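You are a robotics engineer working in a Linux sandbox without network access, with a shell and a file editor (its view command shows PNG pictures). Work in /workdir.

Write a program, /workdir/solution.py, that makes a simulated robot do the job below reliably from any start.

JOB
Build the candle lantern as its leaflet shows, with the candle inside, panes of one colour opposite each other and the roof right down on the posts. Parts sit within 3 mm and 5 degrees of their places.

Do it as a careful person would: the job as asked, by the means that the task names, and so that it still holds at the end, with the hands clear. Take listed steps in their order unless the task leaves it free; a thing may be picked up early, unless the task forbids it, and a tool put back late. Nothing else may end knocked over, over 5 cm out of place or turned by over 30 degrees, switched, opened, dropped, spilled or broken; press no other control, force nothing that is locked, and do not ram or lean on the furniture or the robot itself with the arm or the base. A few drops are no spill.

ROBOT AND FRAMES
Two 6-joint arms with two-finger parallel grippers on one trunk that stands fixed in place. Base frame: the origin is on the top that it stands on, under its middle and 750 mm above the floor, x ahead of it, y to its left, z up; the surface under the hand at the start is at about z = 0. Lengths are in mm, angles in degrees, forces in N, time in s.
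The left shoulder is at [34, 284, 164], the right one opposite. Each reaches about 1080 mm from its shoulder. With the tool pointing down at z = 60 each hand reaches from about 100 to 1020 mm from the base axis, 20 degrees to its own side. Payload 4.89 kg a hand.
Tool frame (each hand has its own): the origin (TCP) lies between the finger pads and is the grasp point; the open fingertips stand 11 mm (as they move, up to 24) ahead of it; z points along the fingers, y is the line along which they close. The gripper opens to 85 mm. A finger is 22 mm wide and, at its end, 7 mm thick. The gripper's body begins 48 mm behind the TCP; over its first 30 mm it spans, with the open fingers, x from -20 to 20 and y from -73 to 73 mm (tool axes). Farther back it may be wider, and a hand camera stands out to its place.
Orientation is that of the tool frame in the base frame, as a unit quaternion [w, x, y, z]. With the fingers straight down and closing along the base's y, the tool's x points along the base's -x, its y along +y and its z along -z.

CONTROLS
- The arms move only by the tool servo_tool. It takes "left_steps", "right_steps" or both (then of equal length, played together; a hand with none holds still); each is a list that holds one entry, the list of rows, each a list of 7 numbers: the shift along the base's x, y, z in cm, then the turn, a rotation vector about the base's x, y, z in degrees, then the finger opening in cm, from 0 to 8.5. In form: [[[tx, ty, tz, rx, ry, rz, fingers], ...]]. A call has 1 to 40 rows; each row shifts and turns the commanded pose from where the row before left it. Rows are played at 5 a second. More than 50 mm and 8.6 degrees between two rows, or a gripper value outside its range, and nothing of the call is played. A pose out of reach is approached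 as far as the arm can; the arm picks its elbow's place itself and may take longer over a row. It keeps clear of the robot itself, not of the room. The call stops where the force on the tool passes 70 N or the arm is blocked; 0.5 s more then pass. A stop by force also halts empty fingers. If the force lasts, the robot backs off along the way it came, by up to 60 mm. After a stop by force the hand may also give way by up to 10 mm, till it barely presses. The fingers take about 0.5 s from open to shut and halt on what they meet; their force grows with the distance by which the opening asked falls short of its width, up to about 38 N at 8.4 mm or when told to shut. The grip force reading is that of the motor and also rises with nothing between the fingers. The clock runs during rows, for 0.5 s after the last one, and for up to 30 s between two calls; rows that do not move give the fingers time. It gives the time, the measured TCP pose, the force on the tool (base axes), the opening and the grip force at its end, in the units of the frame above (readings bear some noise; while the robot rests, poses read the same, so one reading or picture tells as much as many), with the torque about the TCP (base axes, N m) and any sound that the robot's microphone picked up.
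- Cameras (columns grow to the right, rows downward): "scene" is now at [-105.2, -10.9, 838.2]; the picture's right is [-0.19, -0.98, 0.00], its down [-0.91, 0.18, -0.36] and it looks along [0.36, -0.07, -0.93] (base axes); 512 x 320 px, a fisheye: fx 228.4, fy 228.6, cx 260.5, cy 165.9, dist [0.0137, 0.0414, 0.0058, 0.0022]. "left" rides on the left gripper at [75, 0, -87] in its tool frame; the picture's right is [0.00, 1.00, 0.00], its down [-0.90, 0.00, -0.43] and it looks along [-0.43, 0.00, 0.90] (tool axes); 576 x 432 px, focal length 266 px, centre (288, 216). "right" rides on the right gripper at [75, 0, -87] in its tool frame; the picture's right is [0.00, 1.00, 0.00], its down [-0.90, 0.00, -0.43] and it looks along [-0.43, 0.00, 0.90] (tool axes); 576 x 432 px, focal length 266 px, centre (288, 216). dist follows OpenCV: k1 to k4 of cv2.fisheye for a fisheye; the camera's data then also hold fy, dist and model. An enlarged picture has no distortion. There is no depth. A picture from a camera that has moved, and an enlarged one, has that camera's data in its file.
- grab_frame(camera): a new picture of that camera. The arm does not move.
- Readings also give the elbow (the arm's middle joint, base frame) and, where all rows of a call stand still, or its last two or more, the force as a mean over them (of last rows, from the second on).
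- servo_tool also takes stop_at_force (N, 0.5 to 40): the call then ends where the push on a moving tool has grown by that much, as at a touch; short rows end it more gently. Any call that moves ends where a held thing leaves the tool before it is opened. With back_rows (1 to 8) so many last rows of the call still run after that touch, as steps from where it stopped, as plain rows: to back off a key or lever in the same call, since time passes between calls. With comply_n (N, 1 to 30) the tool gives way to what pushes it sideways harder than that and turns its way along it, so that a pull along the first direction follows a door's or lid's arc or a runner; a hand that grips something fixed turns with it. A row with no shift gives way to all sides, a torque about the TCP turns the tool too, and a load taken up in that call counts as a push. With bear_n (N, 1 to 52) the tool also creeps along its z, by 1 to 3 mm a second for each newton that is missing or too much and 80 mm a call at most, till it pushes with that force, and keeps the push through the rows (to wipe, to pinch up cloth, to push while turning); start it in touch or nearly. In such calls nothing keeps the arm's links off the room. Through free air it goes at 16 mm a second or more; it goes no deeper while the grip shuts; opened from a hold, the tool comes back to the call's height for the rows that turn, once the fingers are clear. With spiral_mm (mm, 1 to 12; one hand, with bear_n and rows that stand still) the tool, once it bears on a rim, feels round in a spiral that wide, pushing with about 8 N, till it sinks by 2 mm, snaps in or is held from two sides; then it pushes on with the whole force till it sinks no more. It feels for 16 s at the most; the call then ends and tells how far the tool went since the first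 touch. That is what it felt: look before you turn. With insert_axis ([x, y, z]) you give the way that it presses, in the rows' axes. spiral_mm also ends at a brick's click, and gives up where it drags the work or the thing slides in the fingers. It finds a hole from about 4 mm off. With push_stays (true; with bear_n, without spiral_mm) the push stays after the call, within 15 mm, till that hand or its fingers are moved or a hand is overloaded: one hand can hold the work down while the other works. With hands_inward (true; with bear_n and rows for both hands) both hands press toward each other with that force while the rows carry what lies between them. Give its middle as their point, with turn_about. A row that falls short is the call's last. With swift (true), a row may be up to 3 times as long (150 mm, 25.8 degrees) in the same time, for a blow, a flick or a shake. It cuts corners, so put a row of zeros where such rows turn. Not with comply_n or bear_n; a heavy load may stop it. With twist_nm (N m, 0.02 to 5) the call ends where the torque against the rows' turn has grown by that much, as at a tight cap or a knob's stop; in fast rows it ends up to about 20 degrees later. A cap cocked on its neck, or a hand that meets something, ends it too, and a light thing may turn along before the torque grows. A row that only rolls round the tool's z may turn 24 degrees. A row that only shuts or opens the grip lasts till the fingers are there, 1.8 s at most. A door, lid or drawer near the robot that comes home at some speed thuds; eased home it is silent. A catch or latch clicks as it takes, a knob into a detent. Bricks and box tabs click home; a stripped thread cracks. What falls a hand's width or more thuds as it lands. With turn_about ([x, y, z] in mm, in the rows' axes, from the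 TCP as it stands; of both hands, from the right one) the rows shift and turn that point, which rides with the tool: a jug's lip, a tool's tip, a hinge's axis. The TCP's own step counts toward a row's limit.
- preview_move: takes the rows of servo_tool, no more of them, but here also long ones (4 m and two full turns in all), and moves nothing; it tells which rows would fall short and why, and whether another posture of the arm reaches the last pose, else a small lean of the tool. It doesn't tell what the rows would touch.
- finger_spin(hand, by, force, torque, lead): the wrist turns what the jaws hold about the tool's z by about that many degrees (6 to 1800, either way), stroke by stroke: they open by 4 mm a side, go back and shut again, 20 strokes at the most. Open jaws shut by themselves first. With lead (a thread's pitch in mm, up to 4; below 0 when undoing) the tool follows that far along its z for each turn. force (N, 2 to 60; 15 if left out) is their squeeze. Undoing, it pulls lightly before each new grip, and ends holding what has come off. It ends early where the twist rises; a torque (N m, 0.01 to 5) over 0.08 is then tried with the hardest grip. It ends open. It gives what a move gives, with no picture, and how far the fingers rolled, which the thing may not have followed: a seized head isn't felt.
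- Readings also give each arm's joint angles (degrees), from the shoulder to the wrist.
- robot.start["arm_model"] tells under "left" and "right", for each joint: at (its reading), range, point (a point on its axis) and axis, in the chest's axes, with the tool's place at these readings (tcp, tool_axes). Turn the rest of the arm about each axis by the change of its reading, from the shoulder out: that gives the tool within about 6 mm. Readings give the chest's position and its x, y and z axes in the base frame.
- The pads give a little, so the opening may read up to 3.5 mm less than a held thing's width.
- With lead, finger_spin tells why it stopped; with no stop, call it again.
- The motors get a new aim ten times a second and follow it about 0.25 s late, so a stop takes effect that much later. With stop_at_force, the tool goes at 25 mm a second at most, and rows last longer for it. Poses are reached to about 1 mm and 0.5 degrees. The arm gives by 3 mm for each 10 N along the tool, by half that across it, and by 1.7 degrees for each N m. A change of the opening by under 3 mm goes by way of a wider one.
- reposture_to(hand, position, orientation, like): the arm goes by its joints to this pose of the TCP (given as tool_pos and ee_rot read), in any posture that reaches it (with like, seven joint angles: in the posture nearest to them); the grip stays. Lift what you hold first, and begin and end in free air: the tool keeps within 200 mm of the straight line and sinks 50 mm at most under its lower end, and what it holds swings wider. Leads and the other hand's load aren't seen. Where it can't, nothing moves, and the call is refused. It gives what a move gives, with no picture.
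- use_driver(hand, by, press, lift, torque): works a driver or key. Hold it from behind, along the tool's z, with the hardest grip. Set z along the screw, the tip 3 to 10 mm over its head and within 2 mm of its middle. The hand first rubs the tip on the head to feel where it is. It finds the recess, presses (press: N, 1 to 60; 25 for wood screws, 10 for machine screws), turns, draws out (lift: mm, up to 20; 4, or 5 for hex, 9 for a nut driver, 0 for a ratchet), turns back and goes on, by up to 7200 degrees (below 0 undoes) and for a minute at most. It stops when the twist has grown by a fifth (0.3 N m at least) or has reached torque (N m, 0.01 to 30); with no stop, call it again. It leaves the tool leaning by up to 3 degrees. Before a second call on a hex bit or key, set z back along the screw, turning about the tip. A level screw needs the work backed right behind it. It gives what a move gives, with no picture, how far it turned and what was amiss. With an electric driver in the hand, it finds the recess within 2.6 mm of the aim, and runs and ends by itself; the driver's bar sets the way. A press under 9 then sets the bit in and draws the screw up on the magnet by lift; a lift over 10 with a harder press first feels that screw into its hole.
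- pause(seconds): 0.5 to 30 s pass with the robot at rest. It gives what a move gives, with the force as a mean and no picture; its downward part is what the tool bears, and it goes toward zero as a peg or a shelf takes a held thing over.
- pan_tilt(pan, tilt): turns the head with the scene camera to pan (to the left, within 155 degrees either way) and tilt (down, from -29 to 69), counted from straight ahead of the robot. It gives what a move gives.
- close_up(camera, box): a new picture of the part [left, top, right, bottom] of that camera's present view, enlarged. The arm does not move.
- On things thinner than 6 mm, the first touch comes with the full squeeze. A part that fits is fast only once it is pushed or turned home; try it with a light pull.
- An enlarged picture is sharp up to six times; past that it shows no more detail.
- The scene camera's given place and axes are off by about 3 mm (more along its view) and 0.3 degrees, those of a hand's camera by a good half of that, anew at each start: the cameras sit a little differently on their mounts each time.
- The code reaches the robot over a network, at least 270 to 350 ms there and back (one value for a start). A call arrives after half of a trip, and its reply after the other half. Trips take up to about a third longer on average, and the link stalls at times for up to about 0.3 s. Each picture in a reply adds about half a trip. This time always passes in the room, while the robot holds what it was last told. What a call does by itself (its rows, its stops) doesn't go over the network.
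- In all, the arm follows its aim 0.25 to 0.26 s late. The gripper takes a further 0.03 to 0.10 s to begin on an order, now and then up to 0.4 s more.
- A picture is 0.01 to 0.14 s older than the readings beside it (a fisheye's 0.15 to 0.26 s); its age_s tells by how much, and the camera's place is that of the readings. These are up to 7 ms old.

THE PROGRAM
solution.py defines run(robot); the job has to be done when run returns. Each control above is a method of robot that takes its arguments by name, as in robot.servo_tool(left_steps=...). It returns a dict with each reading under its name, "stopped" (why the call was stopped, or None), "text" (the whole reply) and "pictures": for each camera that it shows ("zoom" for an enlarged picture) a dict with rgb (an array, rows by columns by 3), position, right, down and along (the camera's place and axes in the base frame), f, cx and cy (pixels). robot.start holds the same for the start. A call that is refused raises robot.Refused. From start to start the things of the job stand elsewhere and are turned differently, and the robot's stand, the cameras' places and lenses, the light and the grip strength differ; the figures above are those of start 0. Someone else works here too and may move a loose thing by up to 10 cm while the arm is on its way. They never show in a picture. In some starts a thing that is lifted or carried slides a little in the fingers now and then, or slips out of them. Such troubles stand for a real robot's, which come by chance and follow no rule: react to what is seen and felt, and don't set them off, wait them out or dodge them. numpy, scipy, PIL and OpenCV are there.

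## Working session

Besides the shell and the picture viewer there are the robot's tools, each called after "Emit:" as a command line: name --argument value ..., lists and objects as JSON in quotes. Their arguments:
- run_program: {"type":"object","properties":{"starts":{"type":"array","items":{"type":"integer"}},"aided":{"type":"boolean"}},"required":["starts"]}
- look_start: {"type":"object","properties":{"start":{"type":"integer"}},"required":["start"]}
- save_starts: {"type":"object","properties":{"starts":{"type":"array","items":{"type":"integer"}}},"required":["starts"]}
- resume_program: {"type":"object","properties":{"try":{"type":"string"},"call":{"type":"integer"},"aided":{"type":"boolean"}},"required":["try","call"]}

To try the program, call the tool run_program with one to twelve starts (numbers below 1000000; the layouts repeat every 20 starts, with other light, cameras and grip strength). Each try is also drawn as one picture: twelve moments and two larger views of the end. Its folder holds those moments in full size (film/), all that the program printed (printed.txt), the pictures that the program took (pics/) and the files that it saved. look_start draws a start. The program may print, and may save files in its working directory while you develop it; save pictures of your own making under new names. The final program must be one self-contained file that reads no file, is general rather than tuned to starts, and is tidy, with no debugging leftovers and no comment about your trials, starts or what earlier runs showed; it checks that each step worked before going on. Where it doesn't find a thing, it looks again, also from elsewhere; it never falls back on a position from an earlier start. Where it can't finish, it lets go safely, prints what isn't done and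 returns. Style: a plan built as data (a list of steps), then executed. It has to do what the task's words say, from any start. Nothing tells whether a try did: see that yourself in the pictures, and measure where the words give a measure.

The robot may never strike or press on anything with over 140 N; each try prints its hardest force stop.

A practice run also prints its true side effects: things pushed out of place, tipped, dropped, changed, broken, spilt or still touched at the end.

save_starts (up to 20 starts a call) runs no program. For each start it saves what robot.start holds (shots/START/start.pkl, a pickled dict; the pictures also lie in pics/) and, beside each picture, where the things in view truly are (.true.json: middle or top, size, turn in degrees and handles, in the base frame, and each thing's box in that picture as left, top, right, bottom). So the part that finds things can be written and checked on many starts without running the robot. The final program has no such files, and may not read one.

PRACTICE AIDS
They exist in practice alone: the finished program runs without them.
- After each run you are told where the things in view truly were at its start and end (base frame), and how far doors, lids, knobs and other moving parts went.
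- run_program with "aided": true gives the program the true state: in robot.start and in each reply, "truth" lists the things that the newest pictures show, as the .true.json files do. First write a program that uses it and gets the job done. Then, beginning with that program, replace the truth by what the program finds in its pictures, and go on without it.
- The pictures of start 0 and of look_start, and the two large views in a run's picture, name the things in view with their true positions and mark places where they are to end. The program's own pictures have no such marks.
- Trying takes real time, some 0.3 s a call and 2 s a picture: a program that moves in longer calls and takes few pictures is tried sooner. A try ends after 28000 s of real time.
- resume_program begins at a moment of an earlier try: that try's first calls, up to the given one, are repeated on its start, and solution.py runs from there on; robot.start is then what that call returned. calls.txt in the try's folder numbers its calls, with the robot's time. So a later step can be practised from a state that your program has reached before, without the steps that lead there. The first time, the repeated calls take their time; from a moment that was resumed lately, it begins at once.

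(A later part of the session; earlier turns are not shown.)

```bash
cd /workdir; cat src/e_room.py src/f_chart.py
```

```text
# ---------------------------------------------------------------- room to move

CLUTTER_HEIGHT = 140        # whatever else is on the table may be this high
HALF_REACH = 540            # so much room is taken to be ahead of the robot
TRUNK = [Thing(Kind("trunk", (150, 60, 110), 180, [box("robot", 150, 60, 0, 110)]), upright(3, 0)),
         Thing(Kind("mast", (90, 40, 900), 180, [box("robot", 90, 40, 0, 300)]), upright(-65, 0))]
# Places for an idle arm: heading towards the other arm, reach, height.
RESTS = [(0, 400, 400), (-12, 400, 400), (-35, 400, 400), (0, 380, 620), (20, 380, 620), (40, 380, 620),
         (55, 330, 660)]


def least_gap(centres, radii, other_centres, other_radii):
    gaps = length(centres[:, :, None] - other_centres[:, None]) - radii[:, None] - other_radii
    return gaps.min((1, 2))


@dataclass(eq=False)
class Leg:
    """Poses of one arm that lie close together, as above a part and at it."""
    arm: Arm
    poses: list
    carried: np.ndarray
    cost: float = 0
    floor: float = CLUTTER_HEIGHT
    ignore: Thing = None
    note: object = None
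    prices: list = None                             # for each rest of the other arm
    accepted: dict = field(default_factory=dict)    # by the robot, for each rest asked about


class Room:
    """What is known to be free, and ways through it."""

    def __init__(self, robot):
        self.robot = robot
        self.arms = left, right = [Arm(robot, "left"), Arm(robot, "right")]
        self.base, block, rack = Thing(BASE), Thing(BLOCK), Thing(RACK)
        self.kit = [self.base, block, rack, Thing(CANDLE), Thing(ROOF)]
        self.kit += [Thing(POST, seat, block) for seat in BLOCK_SOCKETS] + [Thing(PANE, seat, rack) for seat in RACK_SLOTS]
        centres, radii = zip(*(arm.balls([arm.pose], hand_balls(arm.opening))[:2] for arm in self.arms))
        centres, radii = np.hstack(centres)[0], np.hstack(radii)
        self.front = max(HALF_REACH, (centres[:, 0] + radii).max())
        self.sides = [min(right.foot[1] - 120, (centres[:, 1] - radii).min() - 10),
                      max(left.foot[1] + 120, (centres[:, 1] + radii).max() + 10)]

    @property
    def things(self):
        return [thing for thing in self.kit if thing.found]

    def held(self, arm):
        return next((thing for thing in self.kit if thing.on is arm), None)

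    def other(self, arm):
        return self.arms[arm is self.arms[0]]

    @staticmethod
    def rests(arm):
        return [arm.aim] + [arm.pose_in([-arm.side * heading, reach, z, 0, 0, 0]) for heading, reach, z in RESTS]

    def carried(self, arm):
        """Balls of the hand as it is now, with what it holds."""
        held = self.held(arm)
        return self.hand_with(held.kind, held.place) if held else hand_balls(arm.opening)

    @staticmethod
    def hand_with(kind, place):
        balls = kind.balls()
        return np.vstack([hand_balls(kind.width), np.column_stack([place(balls[:, :3]), balls[:, 3]])])

    def gaps(self, arm, poses, carried, floor=CLUTTER_HEIGHT, ignore=None):
        """For each pose the spare room (mm) to the surroundings, and that to the arm itself."""
        centres, radii, link, possible = arm.balls(poses, carried)
        front = max([self.front] + [thing.pose.p[0] + 150 for thing in self.things if not thing.on])
        x, y, z = np.moveaxis(centres, -1, 0)
        gaps = [front - x, y - self.sides[0] - 8, self.sides[1] - y - 8,
                z - np.select([link <= UPPER, link <= WRIST], [-100, CLUTTER_HEIGHT], floor)]
        gaps += [part.distance(centres) - 8 for part in TRUNK]
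        gaps += [thing.distance(centres) - np.where((link > SHOULDER) & (radii > 20), 8, 1)
                 for thing in self.things if thing is not ignore and not isinstance(thing.on, Arm)]
        own = [least_gap(centres[:, near], radii[near], centres[:, far], radii[far]) - spare for near, far, spare
               in ((link <= UPPER, link >= WRIST, 10), (link == FORE, link == HAND, 0))]
        return np.where(possible, (np.min(gaps, 0) - radii).min(1), -100), np.min(own, 0)

    def gaps_between(self, arm, poses, carried, other_pose):
        other = self.other(arm)
        return least_gap(*arm.balls(poses, carried)[:2], *other.balls([other_pose], self.carried(other))[:2]) - 5

    def route(self, arm, start, goal, carried, other_pose, ignore=None):
        """A clear way from start to goal, or None. Ways that keep well off the robot come first."""
        def gaps(poses):
            outer, own = self.gaps(arm, poses, carried, ignore=ignore)
            return np.array([outer, np.minimum(own, self.gaps_between(arm, poses, carried, other_pose))])

        ends = gaps([start, goal])
        if ends[:, 1].min() < 0:
            return None
        needed = np.minimum(ends.min(1) - 1, [0, 30])
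        first, last = arm.stance(start), arm.stance(goal)
        top = max(first[2], last[2])
        ways = itertools.chain(
            [[]], ([start.at_height(z), goal.at_height(z)] for z in (top, top + 60)),
            ([arm.pose_in([at[0], reach, max(top, 280) + rise, *(first[3:] + last[3:]) / 2]) for at in stops]
             for rise in (0, 150) for reach in (450, 380, 520) for stops in ([(first + last) / 2], [first, last])))
        tight = None
        for way in ways:
            spare = gaps(arm.path(start, way + [goal])).min(1)
            if (spare >= needed).all():
                return way + [goal]
            if tight is None and (spare >= np.minimum(needed, 0)).all():
                tight = way + [goal]
        return tight

    def go_if_clear(self, arm, goal):
        way = self.route(arm, arm.aim, goal, self.carried(arm), self.other(arm).aim)
        return way is not None and arm.move(*way, rest=3)

    def travel(self, arm, goal):
        if not self.go_if_clear(arm, goal):
            raise Trouble(f"no clear way for the {arm.name} arm")

    def spread(self, heading, reach, z, lean):
        """Takes both arms to this stance, as far as there is a clear way."""
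        goals = {arm: arm.pose_in([-arm.side * heading, reach, z, 0, lean, 0]) for arm in self.arms}
        for arm in self.arms * 2:
            if arm.aim is not goals[arm]:
                self.go_if_clear(arm, goals[arm])

    def make_way(self, arm, rest):
        """Sends the other arm to its rest; this one steps aside first if it has to."""
        other = self.other(arm)
        if rest is other.aim:
            return
        for aside in self.rests(arm):
            if self.route(other, other.aim, rest, self.carried(other), aside) and (
                    aside is arm.aim or self.route(arm, arm.aim, aside, self.carried(arm), other.aim)):
                if aside is not arm.aim:
                    self.travel(arm, aside)
                self.travel(other, rest)
                return
        raise Trouble(f"the {other.name} arm cannot make way")

    def accepts(self, leg, rest):
        """Whether the robot itself finds the leg in reach, with the other arm at that rest."""
        arm, other = leg.arm, self.other(leg.arm)
        aside = self.rests(arm)[0 if rest is other.aim else 1]
        way = self.route(arm, aside, leg.poses[0], hand_balls(0), rest) or []
        first, second = arm.path(arm.aim, [aside], 300, 60), other.path(other.aim, [rest], 300, 60)
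        third = arm.path(aside, way + leg.poses, 150, 45)
        rows = {f"{arm.name}_steps": [arm.rows(first + [aside] * len(second) + third)],
                f"{other.name}_steps": [other.rows([other.aim] * len(first) + second + [rest] * len(third))]}
        try:
            return "every row is in reach" in self.robot.preview_move(**rows)["text"]
        except self.robot.Refused:
            return False

    def choose(self, options):
        """Of these tuples of legs the cheapest that has room, and the rest for the other arm; or None."""
        rests = {arm: [pose for pose in self.rests(self.other(arm)) if pose is self.other(arm).aim
                       or self.gaps(self.other(arm), [pose], self.carried(self.other(arm)))[0][0] >= 0]
                 for arm in self.arms}

        def prices(leg):
            if leg.prices is None:
                outer, own = np.min(self.gaps(leg.arm, leg.poses, leg.carried, leg.floor, leg.ignore), 1)
                leg.prices = np.full(len(rests[leg.arm]), np.inf)
                for k, rest in enumerate(rests[leg.arm] if min(outer, own) >= 0 else []):
                    spare = min(own, self.gaps_between(leg.arm, leg.poses, leg.carried, rest).min())
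                    if spare >= 0:
                        leg.prices[k] = max(0, 40 - spare) + max(0, 4 - outer) + 1.5 * k
            return leg.prices

        def accepted(leg, k):
            if k not in leg.accepted:
                leg.accepted[k] = self.accepts(leg, rests[leg.arm][k])
            return leg.accepted[k]

        queue = [(sum(leg.cost for leg in legs), index, -1) for index, legs in enumerate(options)]
        heapq.heapify(queue)
        while queue:
            cost, index, k = heapq.heappop(queue)
            legs = options[index]
            arm = legs[0].arm
            if k < 0:
                if all(np.isfinite(prices(leg)).any() for leg in legs):
                    for k, price in enumerate(sum(prices(leg) for leg in legs)):
                        if np.isfinite(price):
                            heapq.heappush(queue, (cost + price, index, k))
            elif all(accepted(leg, k) for leg in legs) and all(
                    self.route(arm, a.poses[-1], b.poses[0], b.carried, rests[arm][k], a.ignore)
                    for a, b in zip(legs, legs[1:])):
                return legs, rests[arm][k]
        return None

# ---------------------------------------------------------------- searching the table

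CELL = 4.0
TABLE_X, TABLE_Y = np.arange(-160, 680, CELL), np.arange(-920, 760, CELL)


def ramp(values, none, full):
    return np.clip((values - none) / (full - none), 0, 1)


def tints(view):
    """For each tint, how well each pixel has it, against the picture's middling colour."""
    mixes = cv2.GaussianBlur(view.logs, (0, 0), 0.8) @ np.array([BRIGHT, WARM, RED], np.float32).T
    lit = mixes[::4, ::4][mixes[::4, ::4, 0] > np.log(60)]
    bright, warm, red = np.moveaxis(mixes - (np.median(lit, 0) if len(lit) else 0), -1, 0)
    patch = int(view.f * 45 / view.camera.p[2]) | 1
    around = cv2.blur(bright, (patch, patch))
    level = cv2.resize(cv2.medianBlur(bright[::patch // 2, ::patch // 2].copy(), 5), bright.shape[::-1])
    return {"slate": ramp(warm, -0.07, -0.14) * ramp(warm, -0.45, -0.3),
            "spot": ramp(around - bright, 0.05, 0.4) * ramp(warm, 0.3, 0.1),
            "wood": ramp(warm, 0.15, 0.3) * ramp(red, 0.65, 0.45) * ramp(bright, -1.1, -0.7),
            "wax": ramp(bright - level, 0.05, 0.3) * ramp(np.abs(warm - 0.08), 0.3, 0.15),
            "dark": ramp(bright, -0.4, -0.9) * ramp(warm, 0.1, 0.3) * ramp(warm, 1.1, 0.9),
            "copper": ramp(red, 0.3, 0.55) * ramp(warm, 0.7, 1.0),
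            "amber": ramp(warm, 0.2, 0.6), "blue": ramp(warm, -0.15, -0.4), "bright": bright, "warm": warm}


class Chart:
    """Views laid on level planes over the table, to find things roughly."""

    def __init__(self):
        self.views, self.layers = [], {}

    def add(self, view, arms, held=()):
        """Takes in the view, but for the parts of it that show the robot and what it holds."""
        clear = np.ones(view.size[::-1], np.float32)
        for thing in TRUNK + view.hand + [thing for thing in held if view.camera.inverse()(thing.corners)[:, 2].min() > 5]:
            for solid in thing.kind.solids:
                pixels = np.clip(view.project(thing.pose(solid.corners)), -5000, 5000)
                cv2.fillConvexPoly(clear, cv2.convexHull(pixels.astype(np.int32)), 0)
        for arm in arms:
            centres, radii, link, _ = arm.balls([arm.pose], hand_balls(arm.width))
            depths = view.camera.inverse()(centres[0])[:, 2]
            for pixel, radius, depth in zip(view.project(centres[0]), radii, depths):
                if depth > 180:
                    cv2.circle(clear, tuple(pixel.astype(int)), int(view.f * (radius + 5) / depth), 0, -1)
        self.views.append((view, tints(view), clear))
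        self.layers = {}

    def layer(self, tint, z):
        """The mean of the tint on the plane at that height, and by how many views each cell is seen."""
        if (tint, z) not in self.layers:
            total, count = np.zeros((2, len(TABLE_X), len(TABLE_Y)), np.float32)
            for view, shades, clear in self.views:
                lens = np.array([[view.f, 0, view.centre[0]], [0, view.f, view.centre[1]], [0, 0, 1]])
                corner = np.array([TABLE_X[0], TABLE_Y[0], z]) - view.camera.p
                warp = lens @ view.camera.R.T @ np.column_stack([CELL * Y, CELL * X, corner])
                shade, seen = (cv2.warpPerspective(image, warp, total.shape[::-1], flags=cv2.INTER_LINEAR
                                                   | cv2.WARP_INVERSE_MAP) for image in (shades[tint] * clear, clear))
                total, count = total + shade, count + seen
            self.layers[tint, z] = (total + 0.03) / (count + 0.1), count
        return self.layers[tint, z]

    def places(self, signs, yaws, within=None, count=3):
        """The likeliest poses, with their scores, of something with these signs; within a range of a point."""
        logs = {}
        for name, points in signs.items():
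            for z in {round(point[2]) for point in points}:
                shown = self.layer(name.split()[-1], z)[0]
                logs[name, z] = np.log(0.1 + 0.9 * (1 - shown if name.startswith("no ") else shown))
        best, best_yaw = np.zeros((2, len(TABLE_X), len(TABLE_Y)), np.float32)
        for yaw in yaws:
            score = np.exp(sum(np.roll(logs[name, round(z)], (-round(x / CELL), -round(y / CELL)), (0, 1)) / len(points)
                               for name, points in signs.items() for x, y, z in upright(0, 0, 0, yaw)(points)) / len(signs))
            best_yaw[score > best], best = yaw, np.maximum(score, best)
        cells = np.dstack(np.meshgrid(TABLE_X, TABLE_Y, indexing="ij"))
        best[(cells[..., 0] < -30) | (cells[..., 0] > 600)] = 0
        if within:
            best[length(cells - within[0][:2]) > within[1]] = 0
        best, found = cv2.GaussianBlur(best, (0, 0), 0.6), []
        for _ in range(count):
            peak = np.unravel_index(best.argmax(), best.shape)
            found.append((upright(*cells[peak], 0, best_yaw[peak]), best[peak]))
            best[length(cells - cells[peak]) < 45] = 0
        return found

    def open_to(self, start, side):
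        """How far the table is seen to go on from y = start to that side, up to the crease at a wall."""
        bright, count = self.layer("bright", 0)
        band = (TABLE_X > 100) & (TABLE_X < 400)
        level = np.ma.median(np.ma.array(bright, mask=count < 0.5)[band], axis=0).filled(np.nan)
        crease = np.minimum(np.roll(level, 6), np.roll(level, -6)) - level
        ends = TABLE_Y[~(crease < 0.3) & ((TABLE_Y - start) * side > 0)]
        return min(ends, key=abs, default=start)

    def warmth(self, pane):
        """The middling warmth of a pane's colour, over all views of its face."""
        points = pane.pose([(x, 0, z) for x in (-24, -8, 8, 24) for z in (30, 45, 60, 75, 88)])
        values = []
        for view, shades, clear in self.views:
            pixels = view.project(points)
            u, v = pixels[view.shows(pixels)].round().astype(int).T
            face = abs(unit(pane.middle - view.camera.p) @ pane.pose.R[:, 1])
            values += list(shades["warm"][v, u][clear[v, u] > 0]) * int(face * 10)
        return np.median(values) if values else np.nan


def signs_of(subject, things):
    """The signs of a thing together with those of what stands on it."""
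    riders, signs = [thing for thing in things if thing.on is subject], {}
    for name, points in subject.kind.signs.items():
        for point in points:
            if all(length((rider.place.p - point)[:2]) > 8 for rider in riders):
                signs.setdefault(name, []).append(point)
    for rider in riders:
        for name, points in rider.kind.signs.items():
            signs.setdefault(name, []).extend(rider.place(points))
    return signs
```

```bash
cd /workdir; cat src/g_eyes.py
```

```text
# ---------------------------------------------------------------- keeping track of the things

SURE = 0.55                 # so much of a thing's outline has to be where it should be
# Stances to look over the table from, one after the other: heading towards the other arm, reach, height, lean.
LOOKOUTS = [(0, 404, 430, 28), (-12, 400, 400, 0), (-35, 400, 430, 28), (0, 440, 500, 40)]
# Views of the base that settle how a camera sits on its hand: yaws to choose from, distance, offset in the picture.
MOUNT_VIEWS = [((0, 15, -15), 270, 0), ((75, 60, 45, 90, 30), 270, 0.25), ((-75, -60, -45, -90, -30), 270, 0.25),
               ((0, 15, -15), 250, -0.35)]


def on_table(thing, span):
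    """Spans for the fit of a thing that can only slide and turn on the table."""
    return [span, span, 0, 0, 0, 0 if thing.kind is CANDLE else span]


def merit(found):
    return found.support * min(1, len(found.edges.points) / 40) if found.edges else 0


class Eyes:
    """Keeps the room's things where the cameras show them."""

    def __init__(self, room):
        self.room, self.robot = room, room.robot

    def look(self, arm, *things):
        """A view from the hand, enlarged on these things."""
        if not things:
            return View(self.robot.grab_frame(camera=arm.name)["pictures"][arm.name], arm)
        whole = View(self.robot.start["pictures"][arm.name], arm)
        corners = [thing.corners for thing in self.room.things if thing in things or thing.on in things]
        pixels = np.clip(whole.project(np.vstack(corners)), 0, whole.size)
        half = whole.size / 2 * np.clip(((np.ptp(pixels, axis=0) + 40) / whole.size).max(), 0.4, 1)
        middle = np.clip((pixels.min(0) + pixels.max(0)) / 2, half, whole.size - half)
        frame = [int(value) for value in (*(middle - half), *(middle + half))]
        return View(self.robot.close_up(camera=arm.name, box=frame)["pictures"]["zoom"], arm)

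    def overview(self):
        """The middle of the head camera's view, which shows the table."""
        return View(self.robot.close_up(camera="scene", box=[156, 50, 356, 250])["pictures"]["zoom"])

    def survey(self, wanted):
        """Finds what stands on the table, looking from more and more places until the wanted things are found."""
        room, chart = self.room, Chart()
        self.robot.pan_tilt(pan=0, tilt=69)
        for lookout in LOOKOUTS:
            room.spread(*lookout)
            held = [room.held(arm) for arm in room.arms if room.held(arm)]
            for view in [self.look(arm) for arm in room.arms] + [self.overview()]:
                chart.add(view, room.arms, held)
            if lookout is LOOKOUTS[0] and not room.things:
                room.sides = [side * max(side * y, side * chart.open_to(side * 400, side))
                              for y, side in zip(room.sides, (-1, 1))]
            missing = [thing for thing in room.kit if not thing.on and not self.locate(thing, chart) and wanted(thing)]
            if not missing and self.tell_colours(chart):
                return
        raise Trouble(f"cannot find the {missing[0].kind.name}" if missing else "cannot tell the panes' colours")

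    def locate(self, thing, chart):
        """Puts the thing where the chart's views show it, and tells whether they do."""
        kept, kit = thing.place, self.room.kit
        others = [other for other in self.room.things if other is not thing and not other.on]

        def seen_at(pose, span):
            thing.place = pose
            if any(other.distance(thing.middle) < 0 for other in others):
                return Fit(pose)
            fits = [fit(view, self.room.things, thing, on_table(thing, span)) for view, *_ in chart.views]
            return max(fits, key=lambda one: merit(one) + 0.25 * (merit(one) > 0.65 and bool(one.edges.view.hand)))

        if kept and merit(seen_at(kept, 2.5)) > 0.7:
            return True
        yaws = np.arange(0, thing.kind.symmetry, 6) - thing.kind.symmetry / 2 + (kept.yaw if kept else 0)
        places = chart.places(signs_of(thing, kit), yaws, kept and (kept.p, 140))
        fits = [(seen_at(pose, 12), score) for pose, score in places if score > 0.4]
        found = max(fits, key=lambda pair: merit(pair[0]) + pair[1], default=[Fit(kept)])[0]
        thing.place = found.pose if merit(found) > 0.65 else kept
        return merit(found) > 0.65

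    def tell_colours(self, chart):
        """The two warmer of the panes are the amber ones. Tells whether the colours are known."""
        panes = [thing for thing in self.room.kit if thing.kind is PANE]
        if not panes[0].colour:
            warmth = np.array([chart.warmth(pane) for pane in panes])
            if not np.diff(np.sort(warmth))[1] > 0.2 or np.isnan(warmth).any():
                return False
            for pane, value in zip(panes, warmth):
                pane.colour = "amber" if value > np.median(warmth) else "blue"
        return True

    def track(self, view, thing):
        """Measures anew where the thing stands."""
        near, far = (fit(view, self.room.things, thing, on_table(thing, span)) for span in (2, 8))
        found = far if far.support > near.support + 0.08 else near
        if found.support < SURE:
            raise Trouble(f"the {thing.kind.name} is not where it was")
        thing.place = found.pose

    def confirm(self, view, thing):
        """Makes sure, from too close to measure well, that the thing has stayed where it was."""
        found = fit(view, self.room.things, thing, on_table(thing, 2))
        if found.support < 0.3 or length(found.pose.p - thing.pose.p) > 3.5:
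            raise Trouble(f"the {thing.kind.name} has moved")

    def follow_slide(self, view, part, sideways=False):
        """Measures how far the held part has slid along the fingers or, with its height known, sideways."""
        arm = part.on
        pivot, spans = (part.pose, [5, 0, 0, 0, 0, 0]) if sideways else (arm.pose, [0, 0, 18, 0, 0, 0])
        found = fit(view, self.room.things, part, spans, pivot, ends=part.kind is PANE)
        slide = pivot.inverse()(found.pose.p) - pivot.inverse()(part.pose.p)
        if found.support > 0.45 and (abs(slide[0]) > 1 or slide[2] > 2.5):
            part.place = arm.pose.inverse() * found.pose

    def calibrate(self, arm):
        """Finds how the camera sits on the hand, from views of the base on several sides."""
        room, base, views = self.room, self.room.base, []
        for yaws, distance, offset in MOUNT_VIEWS:
            target = CAMERA_MOUNT(unit(np.array([offset, -0.12, 1])) * distance)
            options = []
            for (i, yaw), (j, lean) in itertools.product(enumerate(yaws), enumerate((15, 5, 25, 35))):
                pose = hand_pose(base.pose(28 * Z), yaw, lean) * Pose(-target)
                cost = 2 * i + 3 * j + 0.03 * abs(arm.stance(pose)[1] - 420)
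                options.append([Leg(arm, [pose], hand_balls(WIDE_OPEN), cost)])
            choice = room.choose(options)
            if choice:
                room.make_way(arm, choice[1])
                room.travel(arm, choice[0][0].poses[0])
                views.append(self.look(arm, base))
        for span in (8, 2) if len(views) > 1 else ():
            for view in views:
                view.camera = view.tool * arm.mount
            fits = [fit(view, room.things, base, on_table(base, span)) for view in views]
            fits = [found for found in fits if found.support > SURE]
            if len(fits) < max(2, len(views) - 1):
                raise Trouble("the base is not where it was")
            arm.mount, base.place = adjust_mount(CAMERA_MOUNT, fits)
        arm.calibrated = True
```

```bash
cd /workdir; cat src/h_work.py src/i_plan.py
```

```text
# ---------------------------------------------------------------- taking and placing

LOOK_HEIGHT = 185           # of the tool, to look at a part before going down to it
CLEAR_HEIGHT = 360
LEANS = (0, 8, 16, 24, 32, -8, -16, -24, -32)
# Where a part does not go into its seat it is tried so far aside: along and across the fingers' pads.
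PROBES = [(0, 0), (1.5, 0), (-1.5, 0), (0, 1.5), (0, -1.5), (3, 0), (-3, 0)]
ATTEMPTS = 5


class Jam(Trouble):
    """A part does not go into its seat."""


def carry_height(kind, hold, seat):
    """Of the tool, so that the part's foot is clear of the table's things and of its seat."""
    return max(CLUTTER_HEIGHT + 16, seat.p[2] + kind.depth + 24) + hold.p[2]


def holds_on(kind):
    """Poses of the tool on a part of this kind, each with its cost."""
    return [(hand_pose(Z * (kind.grip_height + rise + abs(lean) * (0.2 if kind is ROOF else 0)), 0, lean),
             abs(lean) * (1 if lean > 0 else 1.5) + rise) for lean, rise in itertools.product(LEANS, kind.rises)]


def legs_to(arm, part, holder, seats, hold, heights, cost=0):
    """Legs down to the part in each of these seats, from each side; their notes are seat and hold."""
    legs = []
    for seat, yaw in itertools.product(seats, range(0, 360, part.kind.symmetry)):
        place = seat * upright(0, 0, 0, yaw)
        pose = Thing(part.kind, place, holder).pose * hold
        _, reach, _, twist, _, _ = arm.stance(pose)
        if abs(hand_angles(pose)[0]) < 125:
            poses = [pose.at_height(heights[0]), pose.shifted(40 * Z), pose.shifted(-2 * Z), pose.at_height(heights[1])]
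            strain = 0.05 * abs(hand_angles(pose)[0]) + 0.03 * abs(twist) + 0.05 * abs(reach - 420)
            legs.append(Leg(arm, poses, hand_balls(part.kind.opening), cost + strain, 2, part, (place, hold)))
    return legs


def gripped(arm, kind):
    return max(kind.width - 3.5, 1.2) < arm.width < kind.width + 2.5


class Builder:
    """Carries out the steps of the plan."""

    def __init__(self, robot):
        self.room = Room(robot)
        self.eyes, self.base = Eyes(self.room), self.room.base
        self.built = []
        self.origin = None          # holder and seat that the part in hand came from

    def carry_out(self, step):
        for attempt in range(ATTEMPTS):
            try:
                if attempt or not self.built:
                    self.take_stock()
                return self.transfer(step)
            except Trouble as trouble:
                print(f"{step.text}: {trouble}")
        raise Trouble(f"it failed {ATTEMPTS} times")

    def take_stock(self):
        """Takes the hands up and finds where everything is."""
        for arm in self.room.arms:
            self.back_off(arm)
        needed = [part.on or part for part in self.room.kit if part.kind.width and part not in self.built]
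        self.eyes.survey(lambda thing: thing is self.base or thing in needed)
        for arm in self.room.arms:
            if not arm.calibrated:
                self.eyes.calibrate(arm)

    def back_off(self, arm):
        """Takes the hand straight up, and notes if it has lost its part."""
        arm.move(arm.aim.at_height(max(arm.aim.p[2], CLEAR_HEIGHT)), step=25)
        part = self.room.held(arm)
        if part and not gripped(arm, part.kind):
            part.on = part.place = None
        if not self.room.held(arm):
            arm.opening = WIDE_OPEN

    def transfer(self, step):
        room, kind = self.room, step.kind
        seats = [seat for seat in step.seats if all(length(seat.p - part.place.p) > 1 for part in self.built)]
        parts = [part for part in room.kit if (part.kind, part.colour) == (kind, step.colour) and part not in self.built]
        for part in sorted(parts, key=lambda part: not isinstance(part.on, Arm)):
            choice = room.choose(self.options(part, seats))
            if choice:
                break
        else:
            raise Trouble("no arm has room for it")
        legs, rest = choice
        arm = legs[0].arm
        room.make_way(arm, rest)
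        if part.on is not arm:
            self.take(arm, part, *legs[0].note)
        try:
            self.put(arm, part, self.base, legs[-1].note[0])
        except Jam:
            self.put(arm, part, *self.origin)
            raise
        self.check(arm, part)
        self.built.append(part)

    def options(self, part, seats):
        """Legs to take the part, unless it is in hand, and to put it into one of the seats."""
        def puts(arm, hold):
            return legs_to(arm, part, self.base, seats, hold, [carry_height(part.kind, hold, seats[0])] * 2)

        if isinstance(part.on, Arm):
            return [[leg] for leg in puts(part.on, part.place.inverse())]
        options = []
        for arm, (hold, cost) in itertools.product(self.room.arms, holds_on(part.kind)):
            heights = [LOOK_HEIGHT, carry_height(part.kind, hold, seats[0])]
            options += itertools.product(legs_to(arm, part, part.on, [part.place], hold, heights, cost), puts(arm, hold))
        return options

    def lower(self, arm, goal):
        """Goes down through what should be free air, feeling for anything in the way."""
        if not arm.move(goal, step=5, touch=8):
            raise Trouble(f"the {arm.name} hand met something on its way down")
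        arm.settle(goal)

    def take(self, arm, part, place, hold):
        kind, holder = part.kind, part.on or part
        part.place, arm.opening = place, WIDE_OPEN
        self.room.travel(arm, (part.pose * hold).at_height(LOOK_HEIGHT))
        self.eyes.track(self.eyes.look(arm, holder), holder)
        arm.opening = kind.opening
        for rise in (45, 0):
            self.lower(arm, (part.pose * hold).shifted(rise * Z))
            self.eyes.confirm(self.eyes.look(arm, holder), holder)
        arm.set_fingers(0)
        if not gripped(arm, kind):
            arm.set_fingers(kind.opening)
            raise Trouble(f"the fingers missed the {kind.name}")
        grip = part.pose.inverse() * arm.pose       # the fingers centre the part and square it up
        self.origin = part.on, part.place
        part.on, part.place = arm, hand_pose(grip.p * [1, 0, 1], 0, hand_angles(grip)[1]).inverse()
        arm.move(arm.aim.shifted(25 * Z), step=10)

    def put(self, arm, part, holder, seat):
        kind = part.kind

        def goal():
            return Thing(kind, seat, holder).pose * part.place.inverse()

        def inspect(sideways=False):
            if not gripped(arm, kind):
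                raise Trouble(f"the {kind.name} has left the fingers")
            in_sight = [holder] if holder and kind is not ROOF else []
            view = self.eyes.look(arm, part, *in_sight)
            self.eyes.follow_slide(view, part, sideways)
            for thing in in_sight:
                self.eyes.track(view, thing)

        height = carry_height(kind, part.place.inverse(), seat)
        arm.move(arm.aim.at_height(max(height, arm.aim.p[2])), step=30)
        self.room.travel(arm, goal().at_height(height))
        inspect()
        for probe in PROBES:
            self.lower(arm, goal().shifted((kind.depth + 15) * Z))
            inspect(sideways=any(probe))
            short = self.insert(arm, kind, goal().shifted(turn(Z * hand_angles(goal())[0]) @ [*probe, 0]))
            if short < min(0.6 * kind.depth, 25):
                break
            if kind.depth + 1 < short < kind.depth + 10:        # it bears on the seat's rim, so it has slid
                part.place = part.place.shifted((short - kind.depth) * Z)
            arm.move(arm.aim.shifted(12 * Z), step=6)
        else:
            raise Jam(f"the {kind.name} does not go into its seat")
        arm.set_fingers(kind.opening)
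        part.on, part.place = holder, seat
        arm.move(arm.aim.shifted(50 * Z), step=15)
        arm.opening = WIDE_OPEN
        arm.move(arm.aim.at_height(max(LOOK_HEIGHT + 15, arm.aim.p[2] + 25)), rest=3)

    @staticmethod
    def insert(arm, kind, goal):
        """Lowers the held part until it bears, and tells how far short of the goal that is."""
        if arm.move(goal.shifted((kind.depth + 4) * Z), step=2, touch=6):
            arm.settle(arm.aim)
            stages = [(kind.depth - 7, 1.5, 8 if kind is PANE else 14), (5, 5, 12), (-10, 1.5, 10)]
            if all(arm.move(goal.shifted(rise * Z), step=step, touch=force)
                   for rise, step, force in stages if rise < arm.aim.p[2] - goal.p[2]):
                raise Trouble(f"the {kind.name} found nothing to bear on")
        return arm.pose.p[2] - goal.p[2]

    def check(self, arm, part):
        """Looks from above the lantern whether the part sits in its place."""
        self.room.go_if_clear(arm, arm.aim.shifted((self.base.pose.p - part.pose.p) * [1, 1, 0]))
        view = self.eyes.look(arm, self.base)
        if part.kind is not ROOF:
            self.eyes.track(view, self.base)
        found = fit(view, self.room.things, part, [2, 2, 8, 0, 0, 0])
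        if found.support < 0.45:
            raise Trouble(f"the {part.kind.name} is not seen in its place")
        if found.pose.p[2] - part.pose.p[2] > max(4, part.kind.depth / 3):
            raise Trouble(f"the {part.kind.name} is not right down")

    def withdraw(self):
        """Puts back what is still in hand and takes the hands clear."""
        for arm in self.room.arms:
            try:
                self.back_off(arm)
                if self.room.held(arm):
                    self.put(arm, self.room.held(arm), *self.origin)
                    self.back_off(arm)
            except Trouble as trouble:
                print(f"Clearing the {arm.name} hand: {trouble}")


# ---------------------------------------------------------------- the plan

@dataclass
class Step:
    text: str
    kind: Kind
    seats: list             # in the base's axes; any free one will do
    colour: str = ""


PLAN = [Step("candle into the round recess", CANDLE, [RECESS]),
        *(Step(f"post {n} into a corner socket", POST, BASE_SOCKETS) for n in (1, 2, 3, 4)),
        *(Step(f"amber pane {n} between the posts", PANE, GROOVES[0::2], "amber") for n in (1, 2)),
        *(Step(f"blue pane {n} between the posts", PANE, GROOVES[1::2], "blue") for n in (1, 2)),
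        Step("roof down on the posts", ROOF, [POST_TOPS])]


def run(robot):
    builder, steps = Builder(robot), list(PLAN)
    try:
        while steps:
            builder.carry_out(steps[0])
            steps.pop(0)
        print("The lantern is built.")
    except Trouble as trouble:
        print(f"Giving up, as {trouble}. Not done: " + "; ".join(step.text for step in steps))
    builder.withdraw()
```

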